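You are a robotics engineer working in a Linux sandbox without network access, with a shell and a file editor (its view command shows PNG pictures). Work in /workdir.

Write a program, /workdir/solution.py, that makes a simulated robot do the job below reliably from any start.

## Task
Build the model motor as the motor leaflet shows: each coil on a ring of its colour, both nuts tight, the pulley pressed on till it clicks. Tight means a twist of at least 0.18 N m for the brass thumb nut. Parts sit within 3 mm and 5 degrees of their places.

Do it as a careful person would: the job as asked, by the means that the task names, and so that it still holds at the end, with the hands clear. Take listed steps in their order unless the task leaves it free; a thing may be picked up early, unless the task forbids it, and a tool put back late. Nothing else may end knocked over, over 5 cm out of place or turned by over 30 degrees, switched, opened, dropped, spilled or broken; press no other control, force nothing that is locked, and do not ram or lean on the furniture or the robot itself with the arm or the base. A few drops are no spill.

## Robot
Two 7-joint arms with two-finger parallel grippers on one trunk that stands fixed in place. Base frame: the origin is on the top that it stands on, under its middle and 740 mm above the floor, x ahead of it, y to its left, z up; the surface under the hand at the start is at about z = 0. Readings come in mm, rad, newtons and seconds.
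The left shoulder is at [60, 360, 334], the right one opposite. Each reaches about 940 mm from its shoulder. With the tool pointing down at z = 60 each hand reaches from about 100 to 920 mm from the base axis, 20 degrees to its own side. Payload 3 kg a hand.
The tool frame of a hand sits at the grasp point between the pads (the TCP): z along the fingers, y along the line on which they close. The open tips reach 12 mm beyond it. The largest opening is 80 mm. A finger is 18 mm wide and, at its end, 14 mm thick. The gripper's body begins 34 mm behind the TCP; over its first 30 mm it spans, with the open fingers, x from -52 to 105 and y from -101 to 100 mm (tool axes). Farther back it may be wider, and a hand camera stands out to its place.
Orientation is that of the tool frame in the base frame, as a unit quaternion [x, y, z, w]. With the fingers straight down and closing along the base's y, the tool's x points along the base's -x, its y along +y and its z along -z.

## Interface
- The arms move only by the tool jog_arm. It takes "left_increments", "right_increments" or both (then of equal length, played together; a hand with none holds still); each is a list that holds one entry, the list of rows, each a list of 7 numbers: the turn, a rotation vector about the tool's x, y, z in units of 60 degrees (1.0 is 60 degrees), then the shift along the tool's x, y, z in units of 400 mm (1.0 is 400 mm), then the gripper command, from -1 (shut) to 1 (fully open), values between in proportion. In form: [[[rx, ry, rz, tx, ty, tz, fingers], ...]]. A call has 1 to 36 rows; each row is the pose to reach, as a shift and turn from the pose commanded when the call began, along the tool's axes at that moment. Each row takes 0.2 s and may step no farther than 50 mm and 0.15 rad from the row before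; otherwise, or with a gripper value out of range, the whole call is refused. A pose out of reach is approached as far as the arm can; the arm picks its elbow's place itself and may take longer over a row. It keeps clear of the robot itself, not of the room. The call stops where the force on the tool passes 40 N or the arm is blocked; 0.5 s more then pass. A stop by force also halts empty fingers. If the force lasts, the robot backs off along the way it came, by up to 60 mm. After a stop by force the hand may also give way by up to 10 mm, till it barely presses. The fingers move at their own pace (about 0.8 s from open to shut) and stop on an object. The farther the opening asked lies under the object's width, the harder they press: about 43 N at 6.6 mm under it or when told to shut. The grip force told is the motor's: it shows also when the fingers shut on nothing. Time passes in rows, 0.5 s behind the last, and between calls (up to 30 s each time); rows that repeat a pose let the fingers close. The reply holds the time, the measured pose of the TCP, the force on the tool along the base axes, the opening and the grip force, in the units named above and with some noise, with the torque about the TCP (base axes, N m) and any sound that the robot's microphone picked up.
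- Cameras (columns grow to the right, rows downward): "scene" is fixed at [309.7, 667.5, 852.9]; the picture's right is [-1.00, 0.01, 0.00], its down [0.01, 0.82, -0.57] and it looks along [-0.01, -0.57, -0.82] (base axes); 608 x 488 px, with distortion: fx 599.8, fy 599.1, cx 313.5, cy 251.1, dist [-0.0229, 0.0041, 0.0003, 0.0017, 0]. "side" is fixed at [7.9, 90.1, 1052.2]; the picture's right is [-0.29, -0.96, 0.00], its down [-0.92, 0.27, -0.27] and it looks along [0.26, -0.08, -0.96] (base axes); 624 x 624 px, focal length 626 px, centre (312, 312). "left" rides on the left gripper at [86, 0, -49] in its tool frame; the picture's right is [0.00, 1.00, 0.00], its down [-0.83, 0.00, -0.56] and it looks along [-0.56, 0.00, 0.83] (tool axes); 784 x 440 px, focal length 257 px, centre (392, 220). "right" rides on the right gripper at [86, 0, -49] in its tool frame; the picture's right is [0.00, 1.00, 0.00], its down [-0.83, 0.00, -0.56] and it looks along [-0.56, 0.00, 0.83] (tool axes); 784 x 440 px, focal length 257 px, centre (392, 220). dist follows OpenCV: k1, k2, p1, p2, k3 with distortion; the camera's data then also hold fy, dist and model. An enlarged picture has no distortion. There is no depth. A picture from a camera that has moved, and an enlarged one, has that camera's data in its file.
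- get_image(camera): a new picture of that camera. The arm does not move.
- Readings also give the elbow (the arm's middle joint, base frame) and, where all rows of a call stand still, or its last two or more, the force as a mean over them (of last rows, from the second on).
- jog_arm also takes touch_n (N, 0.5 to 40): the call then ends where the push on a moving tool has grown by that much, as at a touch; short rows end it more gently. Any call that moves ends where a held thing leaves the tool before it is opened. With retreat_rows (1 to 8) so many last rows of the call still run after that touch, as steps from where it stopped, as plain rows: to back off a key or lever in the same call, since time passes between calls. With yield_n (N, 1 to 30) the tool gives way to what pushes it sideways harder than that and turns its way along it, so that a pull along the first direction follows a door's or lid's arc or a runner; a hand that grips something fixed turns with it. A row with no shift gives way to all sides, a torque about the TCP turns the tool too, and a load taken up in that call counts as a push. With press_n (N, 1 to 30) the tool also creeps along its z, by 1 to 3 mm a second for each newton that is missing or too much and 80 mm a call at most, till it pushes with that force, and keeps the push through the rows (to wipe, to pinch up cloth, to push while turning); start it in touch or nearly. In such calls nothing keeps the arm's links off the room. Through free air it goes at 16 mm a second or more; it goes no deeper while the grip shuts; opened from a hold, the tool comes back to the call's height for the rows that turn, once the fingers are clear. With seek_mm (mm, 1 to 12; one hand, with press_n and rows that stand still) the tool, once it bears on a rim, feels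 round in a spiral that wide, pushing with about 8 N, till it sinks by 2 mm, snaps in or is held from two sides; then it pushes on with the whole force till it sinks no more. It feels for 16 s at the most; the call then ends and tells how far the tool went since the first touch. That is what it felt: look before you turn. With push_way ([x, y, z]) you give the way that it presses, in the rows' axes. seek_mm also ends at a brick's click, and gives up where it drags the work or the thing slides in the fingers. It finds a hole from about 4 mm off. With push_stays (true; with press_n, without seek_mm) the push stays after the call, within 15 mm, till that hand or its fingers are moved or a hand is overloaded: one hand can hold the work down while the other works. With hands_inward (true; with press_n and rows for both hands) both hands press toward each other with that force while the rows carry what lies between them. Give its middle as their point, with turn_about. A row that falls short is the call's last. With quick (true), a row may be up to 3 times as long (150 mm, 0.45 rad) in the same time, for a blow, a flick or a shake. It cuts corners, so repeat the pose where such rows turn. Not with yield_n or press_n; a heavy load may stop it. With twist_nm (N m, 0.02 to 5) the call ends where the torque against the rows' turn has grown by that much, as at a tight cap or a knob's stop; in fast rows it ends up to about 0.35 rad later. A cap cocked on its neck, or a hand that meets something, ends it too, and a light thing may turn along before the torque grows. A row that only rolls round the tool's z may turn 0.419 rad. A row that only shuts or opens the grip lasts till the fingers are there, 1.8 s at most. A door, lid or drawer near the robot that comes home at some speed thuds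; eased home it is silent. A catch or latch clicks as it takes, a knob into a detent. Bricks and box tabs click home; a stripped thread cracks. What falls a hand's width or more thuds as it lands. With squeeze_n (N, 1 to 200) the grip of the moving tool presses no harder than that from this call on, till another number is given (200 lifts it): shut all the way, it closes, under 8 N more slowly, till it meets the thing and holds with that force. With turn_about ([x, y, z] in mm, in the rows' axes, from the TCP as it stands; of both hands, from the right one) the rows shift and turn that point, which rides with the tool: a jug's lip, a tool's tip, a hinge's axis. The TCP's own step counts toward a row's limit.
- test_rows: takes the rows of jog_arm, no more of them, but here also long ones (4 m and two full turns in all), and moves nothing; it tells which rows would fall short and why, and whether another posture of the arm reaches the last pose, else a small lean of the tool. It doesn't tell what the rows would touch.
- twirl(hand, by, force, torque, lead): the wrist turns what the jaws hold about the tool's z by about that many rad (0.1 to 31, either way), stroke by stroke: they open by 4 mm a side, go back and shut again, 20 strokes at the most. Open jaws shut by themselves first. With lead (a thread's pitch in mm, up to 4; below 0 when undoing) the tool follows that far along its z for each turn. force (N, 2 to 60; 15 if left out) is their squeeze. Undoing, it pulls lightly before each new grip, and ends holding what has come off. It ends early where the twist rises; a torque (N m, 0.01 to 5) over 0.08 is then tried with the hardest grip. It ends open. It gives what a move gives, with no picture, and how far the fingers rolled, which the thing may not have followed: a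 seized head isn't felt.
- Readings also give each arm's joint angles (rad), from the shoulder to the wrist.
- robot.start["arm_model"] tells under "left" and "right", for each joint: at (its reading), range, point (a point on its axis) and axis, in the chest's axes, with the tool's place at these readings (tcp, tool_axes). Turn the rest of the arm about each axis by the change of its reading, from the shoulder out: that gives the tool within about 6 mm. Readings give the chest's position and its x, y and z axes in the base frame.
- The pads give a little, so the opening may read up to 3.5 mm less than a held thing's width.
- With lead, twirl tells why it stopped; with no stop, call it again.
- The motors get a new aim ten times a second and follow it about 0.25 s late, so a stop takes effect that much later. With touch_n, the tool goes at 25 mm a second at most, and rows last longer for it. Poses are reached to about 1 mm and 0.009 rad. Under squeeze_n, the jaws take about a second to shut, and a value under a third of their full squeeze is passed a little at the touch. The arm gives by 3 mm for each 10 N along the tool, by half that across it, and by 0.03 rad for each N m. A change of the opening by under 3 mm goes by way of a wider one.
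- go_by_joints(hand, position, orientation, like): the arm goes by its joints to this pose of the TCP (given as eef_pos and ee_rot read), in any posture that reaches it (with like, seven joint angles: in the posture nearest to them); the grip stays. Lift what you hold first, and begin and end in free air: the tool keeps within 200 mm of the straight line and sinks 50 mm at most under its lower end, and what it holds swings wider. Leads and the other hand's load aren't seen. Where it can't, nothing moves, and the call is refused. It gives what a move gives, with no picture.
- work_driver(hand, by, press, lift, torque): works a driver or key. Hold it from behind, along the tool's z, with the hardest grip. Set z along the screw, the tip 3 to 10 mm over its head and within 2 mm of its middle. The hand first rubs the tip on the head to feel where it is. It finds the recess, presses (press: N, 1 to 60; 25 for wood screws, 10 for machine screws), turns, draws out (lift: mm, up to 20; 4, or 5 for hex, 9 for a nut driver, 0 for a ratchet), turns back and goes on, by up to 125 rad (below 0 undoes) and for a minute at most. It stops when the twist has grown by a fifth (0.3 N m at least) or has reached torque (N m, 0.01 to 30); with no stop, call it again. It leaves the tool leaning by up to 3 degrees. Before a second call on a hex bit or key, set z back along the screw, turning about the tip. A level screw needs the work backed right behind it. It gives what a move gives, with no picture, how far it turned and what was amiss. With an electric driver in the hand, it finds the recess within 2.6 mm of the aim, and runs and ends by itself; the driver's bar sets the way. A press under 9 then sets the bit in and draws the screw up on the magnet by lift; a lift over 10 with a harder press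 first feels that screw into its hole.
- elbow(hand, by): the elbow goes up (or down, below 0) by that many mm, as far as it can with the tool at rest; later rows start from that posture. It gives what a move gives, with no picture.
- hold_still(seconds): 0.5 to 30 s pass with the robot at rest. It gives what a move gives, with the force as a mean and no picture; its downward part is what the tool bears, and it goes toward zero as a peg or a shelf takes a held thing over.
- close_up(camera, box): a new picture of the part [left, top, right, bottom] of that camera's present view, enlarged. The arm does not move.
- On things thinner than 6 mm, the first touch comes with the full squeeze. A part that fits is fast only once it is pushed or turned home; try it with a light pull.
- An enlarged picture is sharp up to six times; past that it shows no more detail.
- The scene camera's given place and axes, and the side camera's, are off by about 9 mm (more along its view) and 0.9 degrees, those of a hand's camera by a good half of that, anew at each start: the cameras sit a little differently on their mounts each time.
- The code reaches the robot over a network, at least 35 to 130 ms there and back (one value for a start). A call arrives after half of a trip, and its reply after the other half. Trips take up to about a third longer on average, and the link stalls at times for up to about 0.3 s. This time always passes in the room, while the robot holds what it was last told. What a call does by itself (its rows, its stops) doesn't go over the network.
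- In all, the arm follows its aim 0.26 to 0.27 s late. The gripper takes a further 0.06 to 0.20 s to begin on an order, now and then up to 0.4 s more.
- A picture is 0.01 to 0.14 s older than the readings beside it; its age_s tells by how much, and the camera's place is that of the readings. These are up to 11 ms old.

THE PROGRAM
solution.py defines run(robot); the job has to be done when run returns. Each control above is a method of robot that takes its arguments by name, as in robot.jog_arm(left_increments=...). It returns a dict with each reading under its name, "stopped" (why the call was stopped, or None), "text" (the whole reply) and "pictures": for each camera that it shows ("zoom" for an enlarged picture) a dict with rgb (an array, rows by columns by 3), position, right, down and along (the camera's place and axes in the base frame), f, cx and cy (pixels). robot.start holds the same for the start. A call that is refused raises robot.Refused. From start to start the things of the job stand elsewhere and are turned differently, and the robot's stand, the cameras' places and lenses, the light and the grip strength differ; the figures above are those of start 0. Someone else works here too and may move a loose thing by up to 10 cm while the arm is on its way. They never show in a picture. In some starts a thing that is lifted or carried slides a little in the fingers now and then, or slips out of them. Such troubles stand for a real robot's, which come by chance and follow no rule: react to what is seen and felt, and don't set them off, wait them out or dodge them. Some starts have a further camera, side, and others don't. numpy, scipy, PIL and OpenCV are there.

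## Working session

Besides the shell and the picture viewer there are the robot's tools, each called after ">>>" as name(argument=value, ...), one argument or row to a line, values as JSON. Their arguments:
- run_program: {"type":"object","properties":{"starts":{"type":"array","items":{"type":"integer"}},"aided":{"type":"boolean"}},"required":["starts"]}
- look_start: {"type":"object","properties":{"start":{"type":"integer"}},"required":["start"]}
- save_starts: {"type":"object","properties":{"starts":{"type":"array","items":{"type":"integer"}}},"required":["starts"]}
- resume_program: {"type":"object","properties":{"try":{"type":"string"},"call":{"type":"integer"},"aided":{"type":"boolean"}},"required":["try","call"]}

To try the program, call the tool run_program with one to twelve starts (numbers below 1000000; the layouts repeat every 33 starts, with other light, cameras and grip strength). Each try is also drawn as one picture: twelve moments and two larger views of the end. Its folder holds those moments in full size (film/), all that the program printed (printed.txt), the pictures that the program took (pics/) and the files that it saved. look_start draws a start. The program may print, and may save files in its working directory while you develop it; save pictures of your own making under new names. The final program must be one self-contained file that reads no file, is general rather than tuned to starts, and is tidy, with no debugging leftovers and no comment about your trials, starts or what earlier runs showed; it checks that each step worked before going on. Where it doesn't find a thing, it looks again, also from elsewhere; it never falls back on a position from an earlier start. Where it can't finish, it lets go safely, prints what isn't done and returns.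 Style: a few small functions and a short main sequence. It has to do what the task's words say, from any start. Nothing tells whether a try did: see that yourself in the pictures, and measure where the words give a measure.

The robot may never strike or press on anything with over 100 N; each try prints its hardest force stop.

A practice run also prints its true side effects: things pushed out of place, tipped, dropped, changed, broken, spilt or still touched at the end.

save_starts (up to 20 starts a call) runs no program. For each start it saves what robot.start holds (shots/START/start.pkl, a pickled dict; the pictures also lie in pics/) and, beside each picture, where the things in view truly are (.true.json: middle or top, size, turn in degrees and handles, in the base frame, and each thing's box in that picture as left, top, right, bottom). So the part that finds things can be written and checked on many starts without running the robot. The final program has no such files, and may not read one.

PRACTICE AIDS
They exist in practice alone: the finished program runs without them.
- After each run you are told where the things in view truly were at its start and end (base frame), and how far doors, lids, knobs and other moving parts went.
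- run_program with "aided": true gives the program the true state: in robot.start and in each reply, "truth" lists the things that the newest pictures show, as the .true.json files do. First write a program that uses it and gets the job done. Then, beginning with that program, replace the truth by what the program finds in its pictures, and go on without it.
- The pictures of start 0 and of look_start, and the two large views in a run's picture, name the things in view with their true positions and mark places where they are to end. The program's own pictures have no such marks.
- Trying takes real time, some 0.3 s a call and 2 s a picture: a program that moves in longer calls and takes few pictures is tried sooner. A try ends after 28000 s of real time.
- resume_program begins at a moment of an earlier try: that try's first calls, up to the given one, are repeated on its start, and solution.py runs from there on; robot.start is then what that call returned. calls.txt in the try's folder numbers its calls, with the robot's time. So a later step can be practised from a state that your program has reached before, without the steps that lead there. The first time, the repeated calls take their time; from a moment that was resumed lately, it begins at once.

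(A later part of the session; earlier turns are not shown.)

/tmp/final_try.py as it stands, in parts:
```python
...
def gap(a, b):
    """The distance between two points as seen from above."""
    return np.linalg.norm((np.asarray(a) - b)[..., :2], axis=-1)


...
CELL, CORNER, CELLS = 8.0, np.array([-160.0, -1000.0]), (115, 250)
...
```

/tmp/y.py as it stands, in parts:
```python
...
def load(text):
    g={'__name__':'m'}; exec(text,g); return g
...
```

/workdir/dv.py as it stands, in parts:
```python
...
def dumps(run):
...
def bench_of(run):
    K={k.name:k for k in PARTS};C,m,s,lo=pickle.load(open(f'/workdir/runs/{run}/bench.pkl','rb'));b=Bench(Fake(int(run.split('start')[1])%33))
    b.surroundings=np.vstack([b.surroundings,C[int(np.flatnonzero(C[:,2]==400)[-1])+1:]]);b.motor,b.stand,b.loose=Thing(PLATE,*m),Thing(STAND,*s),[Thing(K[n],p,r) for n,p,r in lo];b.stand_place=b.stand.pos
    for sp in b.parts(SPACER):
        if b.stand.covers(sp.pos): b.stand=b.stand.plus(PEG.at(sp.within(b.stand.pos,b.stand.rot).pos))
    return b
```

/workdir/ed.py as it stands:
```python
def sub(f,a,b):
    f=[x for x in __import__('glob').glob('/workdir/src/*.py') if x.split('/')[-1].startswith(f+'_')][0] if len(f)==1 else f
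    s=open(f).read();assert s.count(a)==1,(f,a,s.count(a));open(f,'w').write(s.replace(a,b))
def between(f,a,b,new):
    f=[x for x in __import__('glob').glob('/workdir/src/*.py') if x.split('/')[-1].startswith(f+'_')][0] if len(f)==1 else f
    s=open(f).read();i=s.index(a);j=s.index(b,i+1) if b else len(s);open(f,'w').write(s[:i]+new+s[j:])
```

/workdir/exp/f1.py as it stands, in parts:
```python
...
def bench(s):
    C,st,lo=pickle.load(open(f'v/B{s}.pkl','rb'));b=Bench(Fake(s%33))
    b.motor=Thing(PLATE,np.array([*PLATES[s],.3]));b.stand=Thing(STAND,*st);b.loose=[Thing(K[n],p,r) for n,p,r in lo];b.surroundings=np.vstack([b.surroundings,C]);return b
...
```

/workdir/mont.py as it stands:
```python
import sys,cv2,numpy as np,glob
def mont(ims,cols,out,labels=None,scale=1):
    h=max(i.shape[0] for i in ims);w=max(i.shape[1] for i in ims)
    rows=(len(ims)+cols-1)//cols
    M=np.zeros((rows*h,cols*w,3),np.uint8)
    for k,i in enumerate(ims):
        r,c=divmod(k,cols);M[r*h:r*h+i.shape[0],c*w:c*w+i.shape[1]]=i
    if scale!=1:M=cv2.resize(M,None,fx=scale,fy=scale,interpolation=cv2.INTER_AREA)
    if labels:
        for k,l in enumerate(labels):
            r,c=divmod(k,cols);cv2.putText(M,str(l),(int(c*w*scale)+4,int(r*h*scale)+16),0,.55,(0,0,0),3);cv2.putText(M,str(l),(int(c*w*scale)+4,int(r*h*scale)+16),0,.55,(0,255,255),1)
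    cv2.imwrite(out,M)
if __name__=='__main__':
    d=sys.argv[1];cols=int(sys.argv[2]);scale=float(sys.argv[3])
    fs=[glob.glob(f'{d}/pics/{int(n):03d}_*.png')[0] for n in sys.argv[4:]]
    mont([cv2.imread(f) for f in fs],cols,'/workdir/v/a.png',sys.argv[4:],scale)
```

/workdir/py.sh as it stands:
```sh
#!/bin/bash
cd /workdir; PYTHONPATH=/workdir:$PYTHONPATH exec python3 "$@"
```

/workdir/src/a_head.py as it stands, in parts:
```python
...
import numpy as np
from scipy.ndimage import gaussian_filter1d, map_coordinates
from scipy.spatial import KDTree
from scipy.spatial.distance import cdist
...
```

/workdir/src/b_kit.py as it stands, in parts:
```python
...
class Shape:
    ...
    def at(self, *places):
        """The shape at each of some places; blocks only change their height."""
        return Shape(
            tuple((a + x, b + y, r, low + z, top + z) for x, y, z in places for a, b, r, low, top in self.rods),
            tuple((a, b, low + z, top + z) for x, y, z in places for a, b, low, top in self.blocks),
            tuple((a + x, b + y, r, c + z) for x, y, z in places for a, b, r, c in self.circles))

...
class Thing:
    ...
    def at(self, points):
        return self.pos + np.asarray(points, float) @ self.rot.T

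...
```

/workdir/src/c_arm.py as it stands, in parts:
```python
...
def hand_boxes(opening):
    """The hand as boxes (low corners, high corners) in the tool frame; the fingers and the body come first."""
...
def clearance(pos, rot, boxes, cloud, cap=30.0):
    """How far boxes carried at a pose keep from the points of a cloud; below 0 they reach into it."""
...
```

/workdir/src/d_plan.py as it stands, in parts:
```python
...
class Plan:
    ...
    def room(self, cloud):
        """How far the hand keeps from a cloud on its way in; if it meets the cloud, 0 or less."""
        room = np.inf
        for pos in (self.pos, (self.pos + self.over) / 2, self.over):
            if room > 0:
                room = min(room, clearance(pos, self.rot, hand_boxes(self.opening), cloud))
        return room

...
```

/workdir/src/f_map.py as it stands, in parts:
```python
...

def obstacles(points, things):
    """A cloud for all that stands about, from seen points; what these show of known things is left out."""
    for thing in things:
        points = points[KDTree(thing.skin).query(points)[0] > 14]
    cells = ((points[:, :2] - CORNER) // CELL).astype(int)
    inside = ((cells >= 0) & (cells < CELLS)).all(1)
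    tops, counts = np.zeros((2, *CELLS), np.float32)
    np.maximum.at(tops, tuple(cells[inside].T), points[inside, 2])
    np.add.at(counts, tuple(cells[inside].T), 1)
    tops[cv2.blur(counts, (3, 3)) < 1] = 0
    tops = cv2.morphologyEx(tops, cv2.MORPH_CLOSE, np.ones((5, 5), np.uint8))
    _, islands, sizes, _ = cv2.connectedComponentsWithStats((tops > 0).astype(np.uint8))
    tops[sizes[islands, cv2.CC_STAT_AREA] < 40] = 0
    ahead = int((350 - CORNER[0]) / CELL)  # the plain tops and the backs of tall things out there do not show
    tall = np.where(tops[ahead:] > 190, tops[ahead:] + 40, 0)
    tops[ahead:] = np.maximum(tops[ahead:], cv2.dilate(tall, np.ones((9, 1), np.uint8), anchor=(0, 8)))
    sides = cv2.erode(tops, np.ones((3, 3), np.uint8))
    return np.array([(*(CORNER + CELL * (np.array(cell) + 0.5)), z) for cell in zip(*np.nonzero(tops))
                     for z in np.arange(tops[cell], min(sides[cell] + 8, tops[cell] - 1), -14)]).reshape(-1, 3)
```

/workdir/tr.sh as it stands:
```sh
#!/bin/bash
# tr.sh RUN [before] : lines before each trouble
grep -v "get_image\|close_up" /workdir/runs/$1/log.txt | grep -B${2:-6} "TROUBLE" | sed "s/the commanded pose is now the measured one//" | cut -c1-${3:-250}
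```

```bash
cd /workdir && for s in 303 328 316 332; do echo "#### $s"; ./tr.sh 038_start$s 6 240; done
```

```text
#### 303
  #278 t325.7 jog_arm r [0. 0. 0.] {'squeeze_n': 200} -> [342.0, 389.8, 24.8] F[0.8, 0.2, 0.1] T-0.01 w28.6 g31.0  
  #279 t326.9 jog_arm r [ -3.9   0.  -14.5] {'touch_n': 8} -> [342.9, 390.0, 40.5] F[0.7, -0.5, -0.9] T-0.04 w28.6 g31.0  
  #280 t328.3 jog_arm r [-19.4   0.  -72.4]  -> [342.0, 390.8, 116.1] F[0.4, -0.9, 0.2] T0.01 w28.5 g30.6  
  #282 t329.6 go_by_joints r   -> [369.4, 391.0, 116.4] F[0.2, 0.3, 0.2] T-0.01 w28.5 g31.2 dq 0.00 
  #283 t332.0 go_by_joints r   -> [369.8, 229.1, 104.6] F[-0.5, 0.2, -1.1] T0.0 w28.5 g30.6 dq 0.02 
  #284 t334.6 go_by_joints r   -> [369.9, 67.2, 92.9] F[-1.2, 0.9, 0.0] T0.0 w0.3 g21.3 dq 0.03 ['stopped (right hand): the held thing left the tool; ']
TROUBLE it slipped out of the fingers 
--
  #516 t612.1 go_by_joints l   -> [370.0, -56.5, 116.0] F[-0.3, -0.5, 0.0] T-0.03 w0.0 g24.4 dq 0.01 
  #517 t615.4 go_by_joints l   -> [447.0, 81.4, 74.9] F[0.0, -1.0, -0.7] T0.0 w0.0 g24.0 dq 0.01 
   nudge left [446.6  81.4  14.5] [0.0, 0.0, -1.0] [ -9.4 179.8   0. ]
  #519 t618.5 jog_arm l [ 0.  0. 60.] {'touch_n': 8} -> [446.3, 80.9, 15.0] F[-0.1, -0.1, 0.9] T-0.02 w0.0 g24.5  
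  #520 t626.4 jog_arm l [ -0. 180.   0.] {'touch_n': 10} -> [436.8, 260.8, 14.5] F[-0.7, -0.6, 0.9] T0.01 w0.0 g24.0  
  #521 t627.8 jog_arm l [ -0.  -5. -60.]  -> [437.3, 255.8, 75.0] F[0.4, -0.3, 0.1] T-0.02 w0.0 g24.1  
TROUBLE no hand gets at it 
--
  #650 t770.4 go_by_joints r   -> [453.8, 24.5, 107.3] F[0.1, -0.4, -0.1] T0.0 w35.5 g0.0 dq 0.01 
   plan right  tilt 0 cost 21 open 36.0 [453.8  23.9   7.5] wrist 0
  #652 t773.1 jog_arm r [ 0.  0. 50.] {'touch_n': 8} -> [453.4, 26.0, 56.4] F[0.3, 0.0, -1.0] T0.0 w35.5 g0.0  
   close look nut [0.  0.7 0. ] 0 0.79
  #654 t774.5 go_by_joints r   -> [453.3, 25.5, 43.6] F[-1.6, -0.3, 3.6] T-0.04 w35.5 g0.0 dq 0.05 
  #655 t776.2 jog_arm r [ 0.  0. 25.] {'touch_n': 8} -> [453.8, 25.5, 24.7] F[-0.3, 0.5, 0.3] T0.0 w35.5 g0.0  ['stopped in row 3 (right hand): TOUCH']
TROUBLE the hand did not get all the way 
--
  #813 t980.3 go_by_joints r   -> [453.5, 23.5, 106.7] F[-0.7, 0.5, -0.1] T-0.01 w35.7 g0.1 dq 0.02 
   plan right  tilt 0 cost 20 open 36.0 [453.9  24.    7.5] wrist 0
  #815 t983.0 jog_arm r [ 0.  0. 50.] {'touch_n': 8} -> [454.3, 24.2, 57.1] F[-0.2, -0.2, -0.8] T0.0 w35.7 g0.1  
   close look nut [0.2 0.4 0. ] 0 0.82
  #817 t984.4 go_by_joints r   -> [454.0, 24.0, 41.9] F[0.5, -0.1, 0.6] T-0.03 w35.7 g0.1 dq 0.04 
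  #818 t986.2 jog_arm r [ 0.  0. 25.] {'touch_n': 8} -> [453.4, 24.6, 23.4] F[-0.6, -0.4, -0.2] T0.01 w35.7 g0.1  ['stopped in row 3 (right hand): TOUCH']
TROUBLE the hand did not get all the way 
#### 328
  #140 t154.1 go_by_joints l   -> [370.0, -326.1, 150.0] F[0.4, -0.4, 0.3] T0.0 w68.9 g0.0 dq 0.03 
  #140 go_by_joints left REFUSED it found no way there; nothing moved [ 271. -327.   72.] [1.19, 0.86, 0.1, 1.46, -0.11, 0.83, -0.24]
  #142 t157.0 jog_arm l [ -0.  -99.4  78.5]  -> [271.7, -327.2, 70.2] F[0.1, -0.2, -0.5] T-0.01 w68.9 g0.0  
   plan left bold tilt 0 cost 67 open 69 [ 250.6 -326.5    9. ] wrist 0
  #144 t158.2 jog_arm l [ 0.  0. 10.] {'touch_n': 8} -> [270.5, -326.9, 60.6] F[-0.1, -0.6, -0.1] T0.03 w68.9 g0.0  
   close look bush [4.  2.2 2.8] 90 0.25
TROUBLE it is no longer where it was 
--
  #473 t561.5 go_by_joints r   -> [448.5, -261.0, 150.9] F[0.2, -0.1, -0.1] T-0.01 w0.1 g20.0 dq 0.04 
  #474 t564.0 go_by_joints r   -> [464.0, -48.3, 74.9] F[-1.0, -0.1, -0.9] T0.0 w0.1 g20.2 dq 0.01 
   nudge right [463.8 -48.8  14.5] [0.0, 0.0, -1.0] [-23.6 127.8   0. ]
  #476 t567.1 jog_arm r [ 0.  0. 60.] {'touch_n': 8} -> [463.0, -49.5, 15.6] F[-0.1, 0.8, -0.3] T0.02 w0.1 g19.7  
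  #477 t573.0 jog_arm r [ -0. 130.   0.] {'touch_n': 10} -> [439.5, 78.3, 15.7] F[0.6, -0.3, -0.5] T-0.04 w0.1 g20.4  
  #478 t575.2 jog_arm r [  0.  -5. -60.]  -> [440.7, 74.0, 74.3] F[-0.3, 0.5, -0.1] T0.01 w0.1 g20.3  
TROUBLE no hand gets at it 
--
  #577 t695.3 go_by_joints r   -> [214.6, -325.2, 67.4] F[0.1, -0.3, 0.7] T-0.01 w29.7 g0.1 dq 0.02 
   plan right bold tilt 58 cost 68 open 30 [ 186.6 -325.6    9. ] wrist 0
  #579 t696.4 jog_arm r [-4.8  0.   8.7] {'touch_n': 8} -> [209.7, -326.0, 59.7] F[1.0, -0.3, -0.2] T0.02 w29.7 g0.1  
   close look bush [0.  0.7 0. ] 0 0.82
  #581 t697.9 go_by_joints r   -> [202.5, -325.2, 46.2] F[0.6, 0.4, 0.9] T0.02 w29.7 g0.0 dq 0.05 
  #582 t699.2 jog_arm r [-12.1   0.   21.9] {'touch_n': 8} -> [199.5, -324.9, 40.0] F[-0.2, -0.2, 1.4] T0.0 w29.7 g0.0  ['stopped in row 2 (right hand): TOUCH']
TROUBLE the hand did not get all the way 
#### 316
  #204 t263.8 jog_arm r [0. 0. 0.] {'squeeze_n': 200} -> [494.1, -53.9, 100.6] F[-0.2, 0.3, -0.8] T0.02 w33.5 g0.0  
  #205 t265.5 go_by_joints r   -> [320.8, 26.6, 105.8] F[-0.5, -0.2, -0.6] T-0.03 w33.5 g0.2 dq 0.04 
  #206 t267.2 go_by_joints r   -> [147.4, 107.0, 112.0] F[0.2, -0.3, -0.2] T-0.02 w33.5 g0.1 dq 0.03 
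   plan right  tilt 0 cost 35 open 34.0 [148.1 106.3   9. ] wrist 0
  #208 t269.9 jog_arm r [ 0.  0. 50.] {'touch_n': 8} -> [148.1, 108.1, 61.6] F[0.0, 0.4, -0.5] T0.02 w33.5 g0.0  
   close look bush [11.1 10.2  2.8] 90 0.03
TROUBLE it is no longer where it was 
--
  #380 t461.6 go_by_joints l   -> [370.6, 230.5, 149.8] F[0.5, 0.3, -0.2] T0.02 w40.4 g0.0 dq 0.01 
  #381 t463.1 go_by_joints l   -> [339.9, 393.2, 141.4] F[0.3, -0.8, -0.3] T-0.01 w40.4 g0.0 dq 0.05 
  #382 t464.6 go_by_joints l   -> [303.6, 538.7, 133.1] F[0.0, -0.5, 0.4] T0.0 w40.4 g0.2 dq 0.03 
  #383 t466.4 go_by_joints l   -> [253.0, 603.3, 124.8] F[0.1, -0.1, -0.6] T-0.01 w40.4 g0.1 dq 0.03 
  #384 t467.8 go_by_joints l   -> [216.2, 612.6, 120.2] F[-0.8, 0.5, 0.4] T0.0 w40.4 g0.1 dq 0.02 
  #385 t470.0 go_by_joints l   -> [225.5, 663.6, 116.8] F[-0.4, -0.2, 0.0] T-0.04 w40.4 g0.0 dq 1.34 ["stopped (left hand): the arm was blocked (arm near the robot's body); "]
TROUBLE the arm met something on its way 
--
   close look spacer [ 0.9 -0.5 -0. ] 0 0.65
  #579 t715.9 go_by_joints r   -> [358.5, 84.1, 97.3] F[-0.2, 0.0, -0.3] T0.0 w25.3 g0.0 dq 0.03 
  #580 t717.5 jog_arm r [ 0.  0. 25.] {'touch_n': 8} -> [359.2, 83.8, 72.6] F[0.0, -0.1, 0.0] T0.0 w25.3 g0.0  
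  #581 t718.5 jog_arm r [0. 0. 0.] {'squeeze_n': 200} -> [359.1, 83.8, 72.6] F[0.3, 0.3, -0.5] T0.0 w15.6 g41.8  
  #582 t719.7 jog_arm r [  0.   0. -15.] {'touch_n': 8} -> [358.4, 84.4, 86.0] F[0.9, -0.5, -0.9] T-0.03 w15.6 g42.0  
  #583 t721.1 jog_arm r [  0.   0. -75.]  -> [360.3, 84.9, 163.2] F[0.0, 0.3, -0.5] T0.02 w0.2 g32.2  
TROUBLE it slipped out of the fingers 
#### 332
  #566 t749.9 jog_arm l [0. 0. 0.] {'press_n': 12, 'seek_mm': 3, 'push_way': [-0.8474735252647474, 0.0017759822401775538, 0.5308346916530835]} -> [316.7, -159.9, 118.6] F[-0.5, 0.3, 1.0] T-0.01 w24.4 g44.7  ['the left tool went since the fi
   SEEK depth [ 0.6 -0.5  6.6]
  #567 t751.7 jog_arm l [0. 0. 0.] {'squeeze_n': 200} -> [316.7, -161.5, 118.5] F[0.3, 0.5, 0.1] T0.02 w31.5 g0.1  
  #568 t752.8 jog_arm l [ 38.4  -0.2 -23.4]  -> [317.4, -160.6, 163.1] F[-0.1, -0.3, -0.5] T0.03 w31.5 g0.0  
   motor [315.8 -69.7   0. ] [-0.2  0.8  0. ] -0.63 0.76
   sits [ 0.5 -0.8 11.3] 1.9 0.55 0.77
TROUBLE it is not on its seat 
```

```bash
cd /workdir && ./tr.sh 038_start302 6 240 | grep -B7 "all the way\|no longer\|slipped" | cut -c1-220; cat dv.py | head -120
```

```text
   close look red coil [ 0.5 -0.2 -0. ] 0 0.88
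  #199 t227.0 go_by_joints r   -> [143.9, 150.5, 49.4] F[-0.8, 0.3, 0.5] T0.02 w40.0 g0.1 dq 0.04 
  #200 t228.6 jog_arm r [ 0.  0. 25.] {'touch_n': 8} -> [143.1, 151.1, 23.5] F[0.6, 0.2, -0.6] T-0.01 w40.0 g0.0  
  #201 t229.7 jog_arm r [0. 0. 0.] {'squeeze_n': 200} -> [143.1, 151.0, 23.7] F[0.2, -0.2, 0.8] T-0.01 w29.2 g26.8  
  #202 t230.9 jog_arm r [  0.   0. -15.] {'touch_n': 8} -> [142.8, 150.3, 38.4] F[0.0, -0.6, 0.1] T0.01 w29.2 g26.8  
  #203 t232.3 jog_arm r [  0.   0. -75.]  -> [143.4, 149.2, 111.6] F[-0.6, -0.1, 0.1] T-0.01 w15.5 g0.0  
TROUBLE it slipped out of the fingers 
--
  #269 t295.1 jog_arm r [0. 0. 0.] {'squeeze_n': 200} -> [300.1, 23.8, 391.1] F[-0.1, -0.4, 0.1] T-0.03 w40.1 g0.0  
  #270 t297.2 go_by_joints r   -> [226.6, 96.0, 249.5] F[0.2, 0.4, 0.2] T0.01 w40.1 g0.0 dq 0.11 
  #271 t298.8 go_by_joints r   -> [190.0, 131.3, 178.5] F[-0.4, 0.1, 0.3] T0.01 w40.1 g0.1 dq 0.01 
  #272 t300.3 go_by_joints r   -> [153.4, 166.8, 107.1] F[0.4, 0.5, -1.1] T0.01 w40.1 g0.1 dq 0.20 
   plan right  tilt -30 cost 241 open 40.0 [154.3 168.5  15. ] wrist 0
  #274 t302.9 jog_arm r [25.   0.  43.3] {'touch_n': 8} -> [153.9, 166.9, 67.4] F[0.1, 0.4, -0.1] T0.03 w40.1 g0.0  ["stopped in row 6 (right hand): the arm was blocked (arm near the robot's body); "]
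TROUBLE the hand did not get all the way 
--
   close look blue coil [0.5 0.2 0. ] 0 0.88
  #446 t517.9 go_by_joints r   -> [205.9, 216.8, 50.9] F[1.1, 0.5, 0.7] T-0.03 w40.0 g0.0 dq 0.04 
  #447 t519.5 jog_arm r [ 6.5  0.  24.1] {'touch_n': 8} -> [205.7, 216.2, 27.3] F[-0.1, -0.5, -0.7] T0.01 w40.0 g0.1  
  #448 t520.7 jog_arm r [0. 0. 0.] {'squeeze_n': 200} -> [205.9, 216.2, 27.3] F[0.5, -0.9, -0.4] T-0.01 w29.3 g26.9  
  #449 t522.0 jog_arm r [ -3.9   0.  -14.5] {'touch_n': 8} -> [205.3, 217.1, 41.4] F[-0.4, 0.8, -0.7] T0.02 w29.3 g26.9  
  #450 t523.4 jog_arm r [-19.4   0.  -72.4]  -> [206.9, 216.7, 115.9] F[-0.3, 0.1, 0.5] T0.02 w7.7 g0.0  
TROUBLE it slipped out of the fingers 
--
  #602 t725.6 go_by_joints l   -> [422.5, -15.7, 224.9] F[-0.3, 0.0, 0.5] T-0.01 w17.6 g0.1 dq 0.09 
  #603 t727.2 go_by_joints l   -> [415.2, -173.8, 199.8] F[0.0, 0.7, -0.1] T0.03 w17.6 g0.0 dq 0.02 
  #604 t729.3 go_by_joints l   -> [407.5, -330.8, 173.6] F[0.3, -0.1, -0.6] T0.03 w17.6 g0.1 dq 0.02 
   plan left  tilt 0 cost 10 open 18.0 [ 407.6 -331.    50.9] wrist 0
  #606 t732.0 jog_arm l [ 0.  0. 50.] {'touch_n': 8} -> [407.7, -330.5, 124.3] F[0.5, -0.2, 0.0] T-0.01 w17.6 g0.2  
   close look rotor [ 0.5  0.3 -0.2] 1 0.0
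TROUBLE it is no longer where it was 
--
   close look rotor [-0.3  0.6 -0.3] 34 0.71
  #673 t791.6 go_by_joints r   -> [532.3, -346.0, 95.3] F[0.4, 0.9, 0.3] T-0.05 w17.8 g0.0 dq 0.03 
  #674 t793.3 jog_arm r [-18.6   0.   16.7] {'touch_n': 8} -> [533.7, -346.2, 70.9] F[0.1, -0.4, 1.1] T-0.01 w17.8 g0.0  
  #675 t794.3 jog_arm r [0. 0. 0.] {'squeeze_n': 200} -> [533.7, -346.4, 71.0] F[0.0, -0.6, -0.1] T0.03 w7.6 g27.0  
  #676 t795.5 jog_arm r [ 11.1   0.  -10. ] {'touch_n': 8} -> [533.0, -346.4, 85.8] F[-0.2, -0.6, -2.4] T-0.01 w7.6 g26.8  
  #677 t797.0 jog_arm r [ 55.7   0.  -50.2]  -> [533.1, -346.3, 159.1] F[0.2, -1.1, 0.5] T0.0 w0.0 g21.5  
TROUBLE it slipped out of the fingers 
--
--
  #918 t1070.9 go_by_joints r   -> [217.4, -377.5, 65.8] F[0.5, 0.2, -0.4] T-0.02 w43.3 g0.1 dq 0.01 
   plan right bold tilt 58 cost 539 open 43 [ 199.1 -354.2   11.8] wrist 0
  #920 t1072.0 jog_arm r [-4.8  0.   8.7] {'touch_n': 8} -> [213.6, -373.5, 57.4] F[-1.0, 0.0, 0.5] T-0.02 w43.3 g0.0  
   close look bush [ 0.2  0.3 -0. ] 90 0.8
  #922 t1073.4 go_by_joints r   -> [208.0, -369.5, 44.3] F[0.3, -0.1, -0.6] T-0.02 w43.3 g0.0 dq 0.05 
  #923 t1074.9 jog_arm r [-12.1  -0.   21.9] {'touch_n': 8} -> [203.4, -364.6, 34.0] F[0.5, -0.1, 0.8] T-0.03 w43.3 g0.0  ['stopped in row 3 (right hand): TOUCH']
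TROUBLE the hand did not get all the way 
--
   close look nut [-0.6  1.   0. ] 0 0.84
  #1081 t1296.9 go_by_joints l   -> [192.8, -91.7, 44.0] F[0.4, -0.1, 0.0] T-0.01 w35.7 g0.0 dq 0.04 
  #1082 t1298.5 jog_arm l [-6.5  0.  24.1] {'touch_n': 8} -> [192.2, -91.7, 19.6] F[-0.1, -0.4, -0.6] T-0.02 w35.7 g0.1  
  #1083 t1299.5 jog_arm l [0. 0. 0.] {'squeeze_n': 200} -> [192.3, -91.8, 19.7] F[0.6, -0.2, 1.1] T-0.01 w24.8 g27.0  
  #1084 t1300.8 jog_arm l [  3.9   0.  -14.5] {'touch_n': 8} -> [192.5, -91.5, 34.7] F[-0.3, -0.9, -0.5] T0.02 w24.8 g26.9  
  #1085 t1302.2 jog_arm l [ 19.4   0.  -72.4]  -> [191.7, -93.1, 109.0] F[-0.1, -0.1, -0.4] T0.0 w0.0 g20.9  
TROUBLE it slipped out of the fingers 
"""offline access to the sources"""
import glob,pickle,json,sys,time
import numpy as np
np.set_printoptions(suppress=True,precision=2,linewidth=200)
for _f in sorted(glob.glob('/workdir/src/[a-z]_*.py')):
    exec(compile(open(_f).read(),_f,'exec'),globals())
def log(*a): print(*a)
def dump(*a,**k): pass
class Fake:
    def __init__(s,i): s.start=pickle.load(open(f'/workdir/shots/{i}/start.pkl','rb'))
def fake_hands(i=0):
    r=Fake(i);return [Hand(r,s) for s in('left','right')]
import cv2,os
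from mont import mont
class H0:
    def __init__(s,mount=None): s.mount=np.zeros(6) if mount is None else np.array(mount,float);s.width=80.;s.white=np.ones(3)
_CAM=np.array([[0,1,0],[-0.8290,0,-0.5592],[-0.5592,0,0.8290]]).T
def pic(f):
    j=json.load(open(f[:-4]+'.json'));j['rgb']=cv2.imread(f)[:,:,::-1].copy();return j
def view(f,hand=None,width=80.,n=None):
    if n is not None: f=glob.glob(f'/workdir/runs/{f}/pics/{n:03d}_*.png')[0]
    j=pic(f);h=hand or H0();A=Rotation.from_matrix(np.transpose([j[k] for k in('right','down','along')])).as_matrix()
    h.rot=A@_CAM.T;h.pos=np.array(j['position'])-h.rot@[86,0,-49];h.width=width
    v=View(j,h);v.name=f;return v
def draw(v,things,scale=1,screens=(),im=None,col=(0,255,0),label=True):
    if im is None: im=cv2.resize(v.rgb[:,:,::-1],None,fx=scale,fy=scale,interpolation=cv2.INTER_CUBIC)
    for t in things:
        p,n,l=outline(t,v,screens)
        for uv in (v.project(p)+.5)*scale-.5: cv2.circle(im,tuple(np.round(uv*8).astype(int).tolist()),6,col,-1,cv2.LINE_AA,3)
        if label and len(p): cv2.putText(im,f'{t.kind.name} {t.score:.2f}',tuple((v.project(p).max(0)*scale).astype(int).tolist()),0,.4,(0,255,255),1)
    return im
def crop(v,t,half,out=240,screens=(),dots=True):
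    c=v.project(t.middle);r=half/v.pixel(t.middle);k=out/(2*r)
    M=np.array([[k,0,out/2-k*c[0]],[0,k,out/2-k*c[1]]]);im=cv2.warpAffine(v.rgb[:,:,::-1].copy(),M,(out,out),flags=cv2.INTER_CUBIC)
    if dots:
        for uv in v.project(outline(t,v,screens)[0]): cv2.circle(im,tuple(np.round((M@[*uv,1])*8).astype(int).tolist()),7,(0,255,0),-1,cv2.LINE_AA,3)
    return im
KINDS={'bronze bush':BUSH,'brass thumb nut':NUT,'belt pulley':PULLEY,'spacer tube':SPACER,'magnet rotor':ROTOR,'bearing bridge':BRIDGE,**{k.name:k for k in COILS.values()}}
def true_things(i):
    from truth import things
    out=[]
    for t in things(i%33):
        k=KINDS.get(t['name'])
        if k:
            x=Thing(k,np.array([*t['centre'][:2],t['foot_top_z'][0]],float),turn('z',t['yaw']+90));x.t=t;out.append(x)
    return out
def load_survey(run,L=None,R=None):
    L=L or H0();R=R or H0();wide=[];tiles=[];h=None
    for f in sorted(glob.glob(f'/workdir/runs/{run}/pics/*.png')):
        b=os.path.basename(f)
        if b.startswith('000'):continue
        if 'zoom' not in b: h=L if 'left' in b else R;wide.append(view(f,h))
        else: tiles.append(view(f,h))
        if len(tiles)==18:break
    for h in(L,R):h.white=white_of([v for v in wide if v.hand is h])
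    return wide,tiles
def plan_view(points,k=1.0):
    im=np.zeros((int(1050*k),int(2000*k),3),np.uint8);p=points[np.argsort(points[:,2])]
    ij=((p[:,:2]-CORNER)*k).astype(int);ok=((ij>=0)&(ij<im.shape[:2])).all(1);ij=ij[ok];z=p[ok,2]
    c=cv2.applyColorMap((np.sqrt(np.clip((z+10)/300,0,1))*255).astype(np.uint8)[:,None],cv2.COLORMAP_TURBO)[:,0]
    for dx in(0,1):
        for dy in(0,1): im[np.minimum(ij[:,0]+dx,im.shape[0]-1),np.minimum(ij[:,1]+dy,im.shape[1]-1)]=c
    return im
STARTS=(34,38,40,53,55,54,62,42,36,39,52,64)

PLATES={34:(315,30),38:(315,30),40:(315,-70),53:(315,30),55:(265,-420),54:(315,-270),62:(265,-20),42:(315,-70),36:(315,130),39:(315,30),52:(315,230),64:(315,30)}
def calibrated(s):
    m=pickle.load(open('/workdir/v/mounts.pkl','rb'))[s];L,R=H0(m[0]),H0(m[1]);W,T=load_survey(f'019_start{s}',L,R)
    return L,R,W,T,Thing(PLATE,np.array([*PLATES[s],.3]))
KN={k.name:k for k in (*PARTS,PLATE,STAND)}
def dumps(run):
    files=[f for f in sorted(glob.glob(f'/workdir/runs/{run}/pics/*.png'),key=lambda f:int(os.path.basename(f).split('_')[0])) if not os.path.basename(f).startswith('000')]
    def th(x):
        if isinstance(x,list): return [th(y) for y in x]
        k=KN[x[0]]
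        return Thing(replace(k,shape=Shape(*x[4])) if k is PLATE else k,x[1],x[2],x[3])
    class D:
        def __init__(s,tag,vs,ts): s.tag=tag;s.vs=vs;s.__dict__.update({k:th(t) for k,t in ts.items()});s.k=vs[0]['call']
        @property
        def view(s):
            d=s.vs[0];h=H0(d['mount']);h.white=d['white'];v=view(files[d['call']],h,d['width']);v.tool=d['tool'];assert np.allclose(v.place,d['place']);return v
    return [D(*d) for d in pickle.load(open(f'/workdir/runs/{run}/dumps.pkl','rb'))]
def show(ds,cols=4,scale=.5,out='v/a.png',dots=True):
    ims=[]
    for d in ds:
        v=d.view;ims.append(draw(v,(d.found or [d.guess]) if dots else [],1,getattr(d,'screens',()),label=False))
    mont(ims,cols,'/workdir/'+out,[f"{d.tag} {d.k} {d.guess.kind.name} {d.found[0].score if d.found else 0:.2f}" for d in ds],scale)
def surveyed(run):
    """hands, wide views, large views and the plate of a dev run"""
    H={'left':H0(),'right':H0()}
    for tag,vs,ts in pickle.load(open(f'/workdir/runs/{run}/dumps.pkl','rb')): H[vs[0]['side']].mount=vs[0]['mount']
    W,T=load_survey(run,H['left'],H['right'])
    return H,W,T,Thing(PLATE,*pickle.load(open(f'/workdir/runs/{run}/bench.pkl','rb'))[1])
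def bench_of(run):
    K={k.name:k for k in PARTS};C,m,s,lo=pickle.load(open(f'/workdir/runs/{run}/bench.pkl','rb'));b=Bench(Fake(int(run.split('start')[1])%33))
    b.surroundings=np.vstack([b.surroundings,C[int(np.flatnonzero(C[:,2]==400)[-1])+1:]]);b.motor,b.stand,b.loose=Thing(PLATE,*m),Thing(STAND,*s),[Thing(K[n],p,r) for n,p,r in lo];b.stand_place=b.stand.pos
    for sp in b.parts(SPACER):
        if b.stand.covers(sp.pos): b.stand=b.stand.plus(PEG.at(sp.within(b.stand.pos,b.stand.rot).pos))
    return b
```

View /workdir/runs/038_start326/film.png

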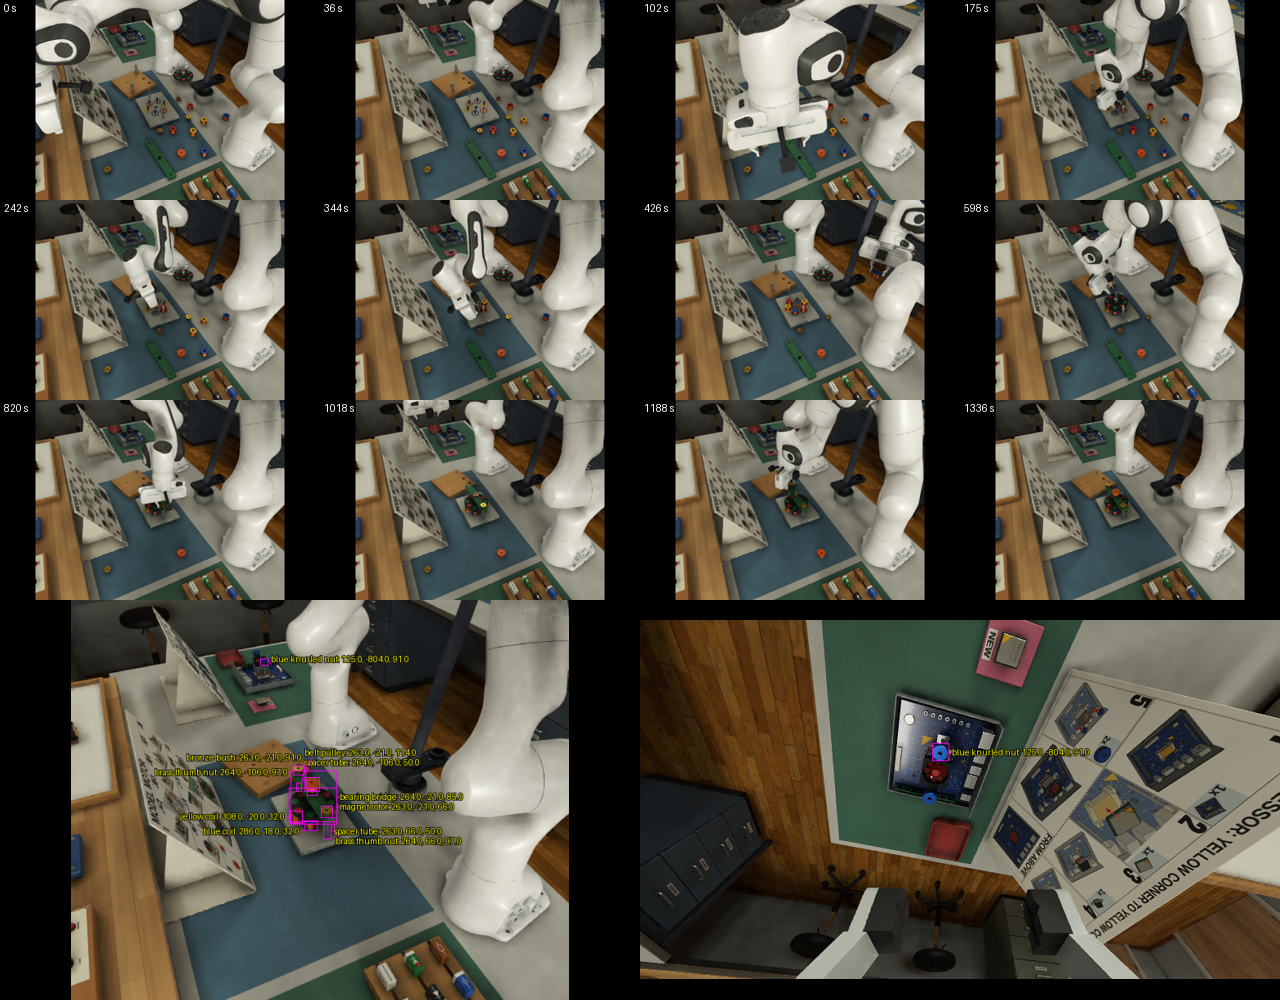

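```bash
cd /workdir && cat > exp/m1.py <<'EOF'
from dv import *
def pv(run, centre, tools, half=220, k=1.6):
    b=bench_of(run);C=np.vstack([b.surroundings,b.motor.skin,b.stand.skin]);C=C[np.argsort(C[:,2])]
    n=int(2*half*k);im=np.zeros((n,n,3),np.uint8)
    P=lambda p:(int((centre[1]-p[1]+half)*k),int((centre[0]-p[0]+half)*k))
    col=cv2.applyColorMap((np.sqrt(np.clip(C[:,2]/300,0,1))*255).astype(np.uint8)[:,None],cv2.COLORMAP_TURBO)[:,0]
    for p,c in zip(C,col):
        if gap(p,np.array([*centre,0]))<half*1.5: cv2.circle(im,P(p),4,c.tolist(),-1)
    for (pos,rot),c in zip(tools,[(255,255,255),(255,0,255),(0,255,255),(255,255,0)]):
        lo,hi=hand_boxes(36.)
        for l,h in zip(lo[6:],hi[6:]):
            cs=np.array(list(product(*zip(l,h))))@rot.T+pos
            cv2.polylines(im,[cv2.convexHull(np.array([P(p) for p in cs]))],True,c,1)
        print(run,pos,'yaw',np.degrees(np.arctan2(rot[1,1],rot[0,1])).round(),'room',clearance(pos,rot,hand_boxes(36.),C))
    return im
ims=[]
for run,centre,zs in (('038_start326',(571,216),(29,25.4,36,37)),('038_start303',(454,24),(24.7,23.4)),('038_start328',(186,-326),(40,)),('038_start302',(199,-354),(34,))):
    ds=[d for d in dumps(run) if d.tag=='close' and gap(d.guess.pos,np.array([*centre,0]))<10]
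    tools=[(np.r_[d.vs[0]['tool'][0][:2],z],d.vs[0]['tool'][1]) for d,z in zip(ds,zs)]
    if '328' in run: tools=[(np.array([199.5,-324.9,40]),tools[0][1])]
    if '302' in run: tools=[(np.array([203.4,-364.6,34]),tools[0][1])]
    print([d.k for d in ds])
    ims.append(pv(run,centre,tools))
cv2.imwrite('v/a.png',np.vstack([np.hstack(ims[:2]),np.hstack(ims[2:])])[::1,::1])
EOF
./py.sh exp/m1.py
```

```text
[100, 121, 140, 163, 184]
038_start326 [570.  215.6  29. ] yaw 0.0 room 19.806673049926758
038_start326 [570.9 216.2  25.4] yaw 0.0 room 8.54118824005127
038_start326 [571.4 217.6  36. ] yaw 180.0 room 7.334680557250977
038_start326 [570.6 216.8  37. ] yaw 0.0 room 13.954872131347656
[139, 166, 187]
038_start303 [453.4  26.   24.7] yaw -105.0 room 18.428241729736328
038_start303 [454.3  24.2  23.4] yaw -90.0 room 16.81275177001953
[129, 150]
038_start328 [ 199.5 -324.9   40. ] yaw 90.0 room 2.132282257080078
[212, 232]
038_start302 [ 203.4 -364.6   34. ] yaw 52.0 room 5.549632549285889
```

View /workdir/v/a.png

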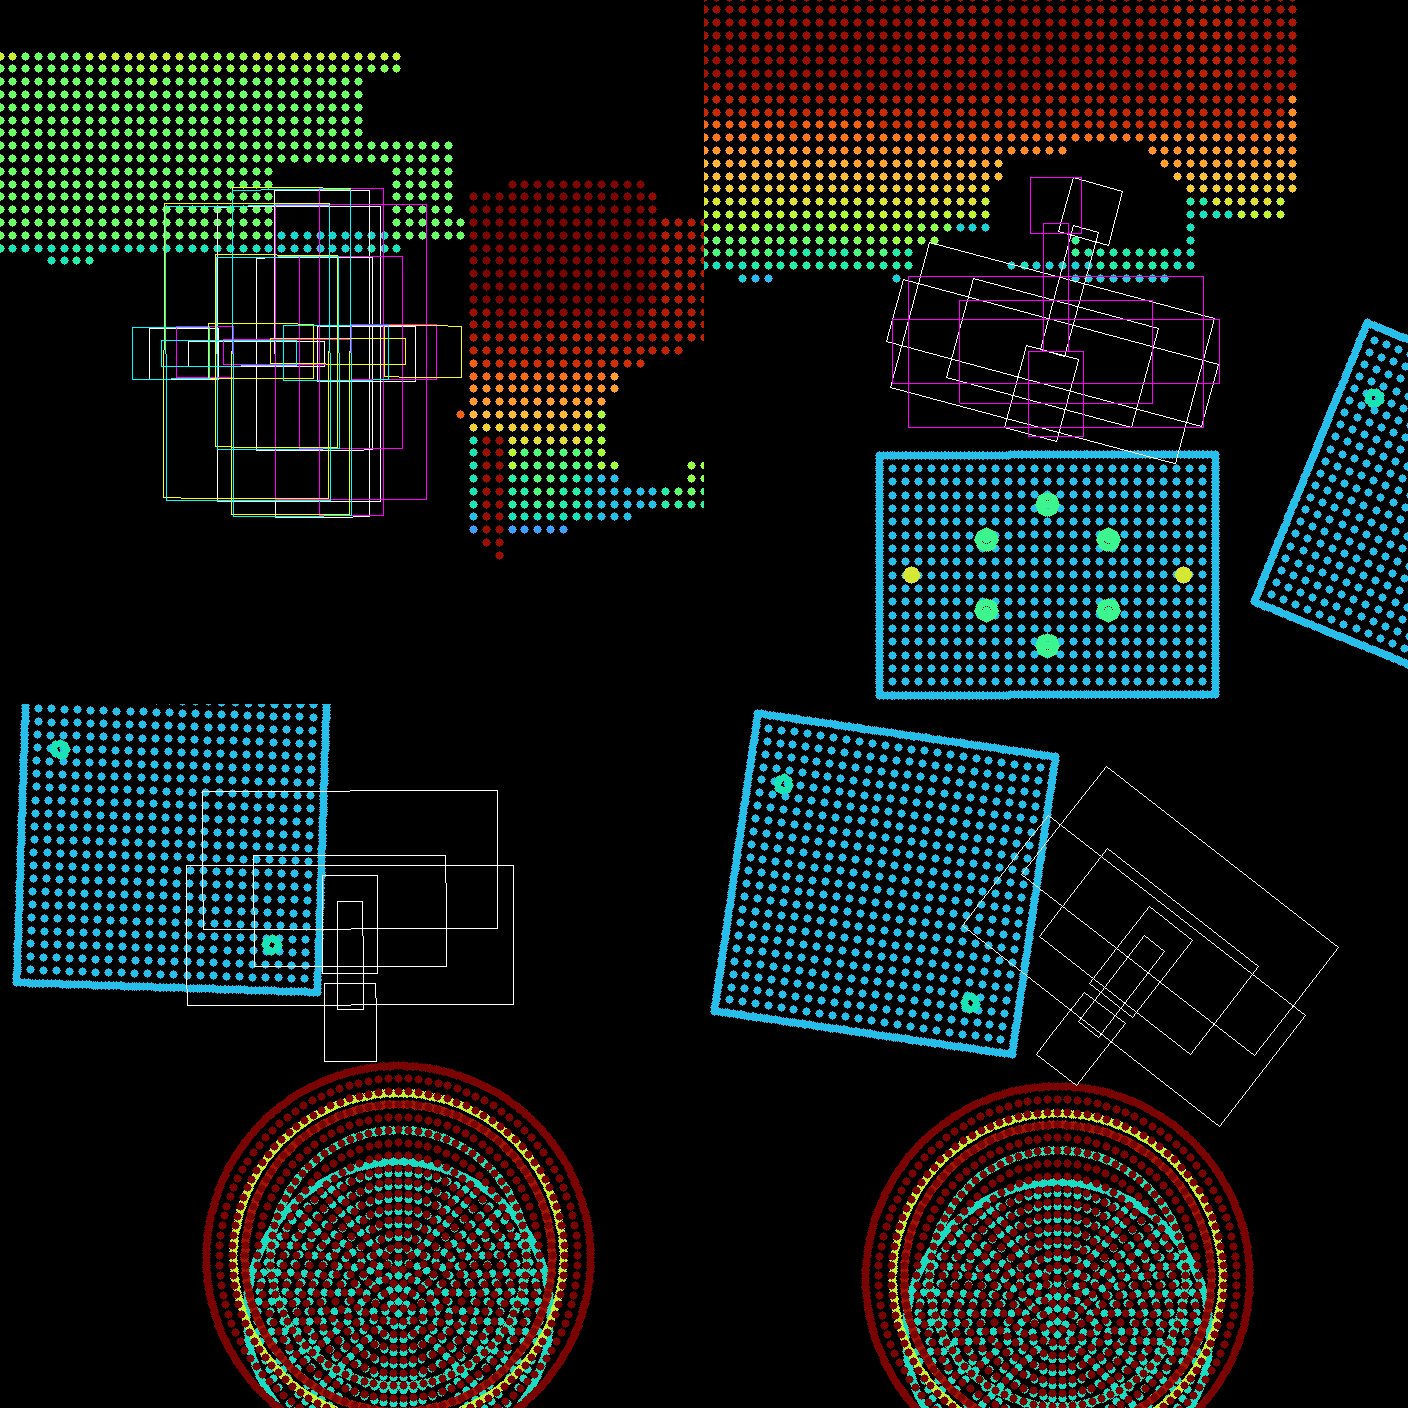

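```bash
cd /workdir && cat > /tmp/x.py <<'EOF'
from ed import *
sub('a','''from scipy.ndimage import gaussian_filter1d, map_coordinates
''','''from scipy.interpolate import griddata
from scipy.ndimage import binary_fill_holes, gaussian_filter1d, map_coordinates
''')
sub('f','''def obstacles(points, things):''','''def patched(tops):
    """A height map in which the plain patches of each surface, which the cameras cannot match, are filled in."""
    tops = tops.copy()
    count, islands = cv2.connectedComponents((tops > 0).astype(np.uint8))
    for island in range(1, count):
        own = islands == island
        blank = binary_fill_holes(cv2.morphologyEx(own.astype(np.uint8), cv2.MORPH_CLOSE, np.ones((9, 9), np.uint8)))
        blank &= tops == 0
        if blank.any():
            tops[blank] = griddata(np.argwhere(own), tops[own], np.argwhere(blank), fill_value=0)
    return tops


def obstacles(points, things):''')
sub('f','''    ahead = int((350 - CORNER[0]) / CELL)  # the plain tops and the backs of tall things out there do not show
''','''    tops = patched(tops)
    ahead = int((350 - CORNER[0]) / CELL)  # the plain tops and the backs of tall things out there do not show
''')
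sub('d','''        for pos in (self.pos, (self.pos + self.over) / 2, self.over):
''','''        for pos in self.pos + np.outer([0, 0.5, 1, 0.25], self.over - self.pos):
''')
EOF
./py.sh /tmp/x.py; cat > exp/m2.py <<'EOF'
from dv import *
runs=sys.argv[1:]
ims=[]
for run in runs:
    C,m,s,lo=pickle.load(open(f'/workdir/runs/{run}/bench.pkl','rb'));C=C[int(np.flatnonzero(C[:,2]==400)[-1])+1:]
    tops=np.zeros(CELLS,np.float32);np.maximum.at(tops,tuple(((C[:,:2]-CORNER)//CELL).astype(int).T),C[:,2])
    t0=time.time();new=patched(tops);dt=time.time()-t0
    im=cv2.applyColorMap((np.sqrt(np.clip(new/300,0,1))*255).astype(np.uint8),cv2.COLORMAP_TURBO);im[new==0]=0
    im=cv2.resize(im,None,fx=3,fy=3,interpolation=cv2.INTER_NEAREST)
    for i,j in np.argwhere(new!=tops): im[3*i+1,3*j+1]=255
    for n,p,r in lo: cv2.circle(im,tuple(((p[:2]-CORNER)/CELL*3).astype(int)[::-1].tolist()),4,(255,0,255),-1)
    cv2.putText(im,run,(5,15),0,.5,(255,255,255),1);ims.append(im);print(run,(new!=tops).sum(),round(dt,2))
while len(ims)%2: ims.append(ims[0]*0)
cv2.imwrite('v/a.png',np.vstack([np.hstack(ims[k:k+2]) for k in range(0,len(ims),2)]))
EOF
./py.sh exp/m2.py 038_start{326,302,316,328,303,332} 037_start{253,271}
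```

```text
038_start326 483 0.11
038_start302 486 0.08
038_start316 394 0.08
038_start328 340 0.08
038_start303 461 0.08
038_start332 426 0.08
037_start253 252 0.07
037_start271 299 0.09
```

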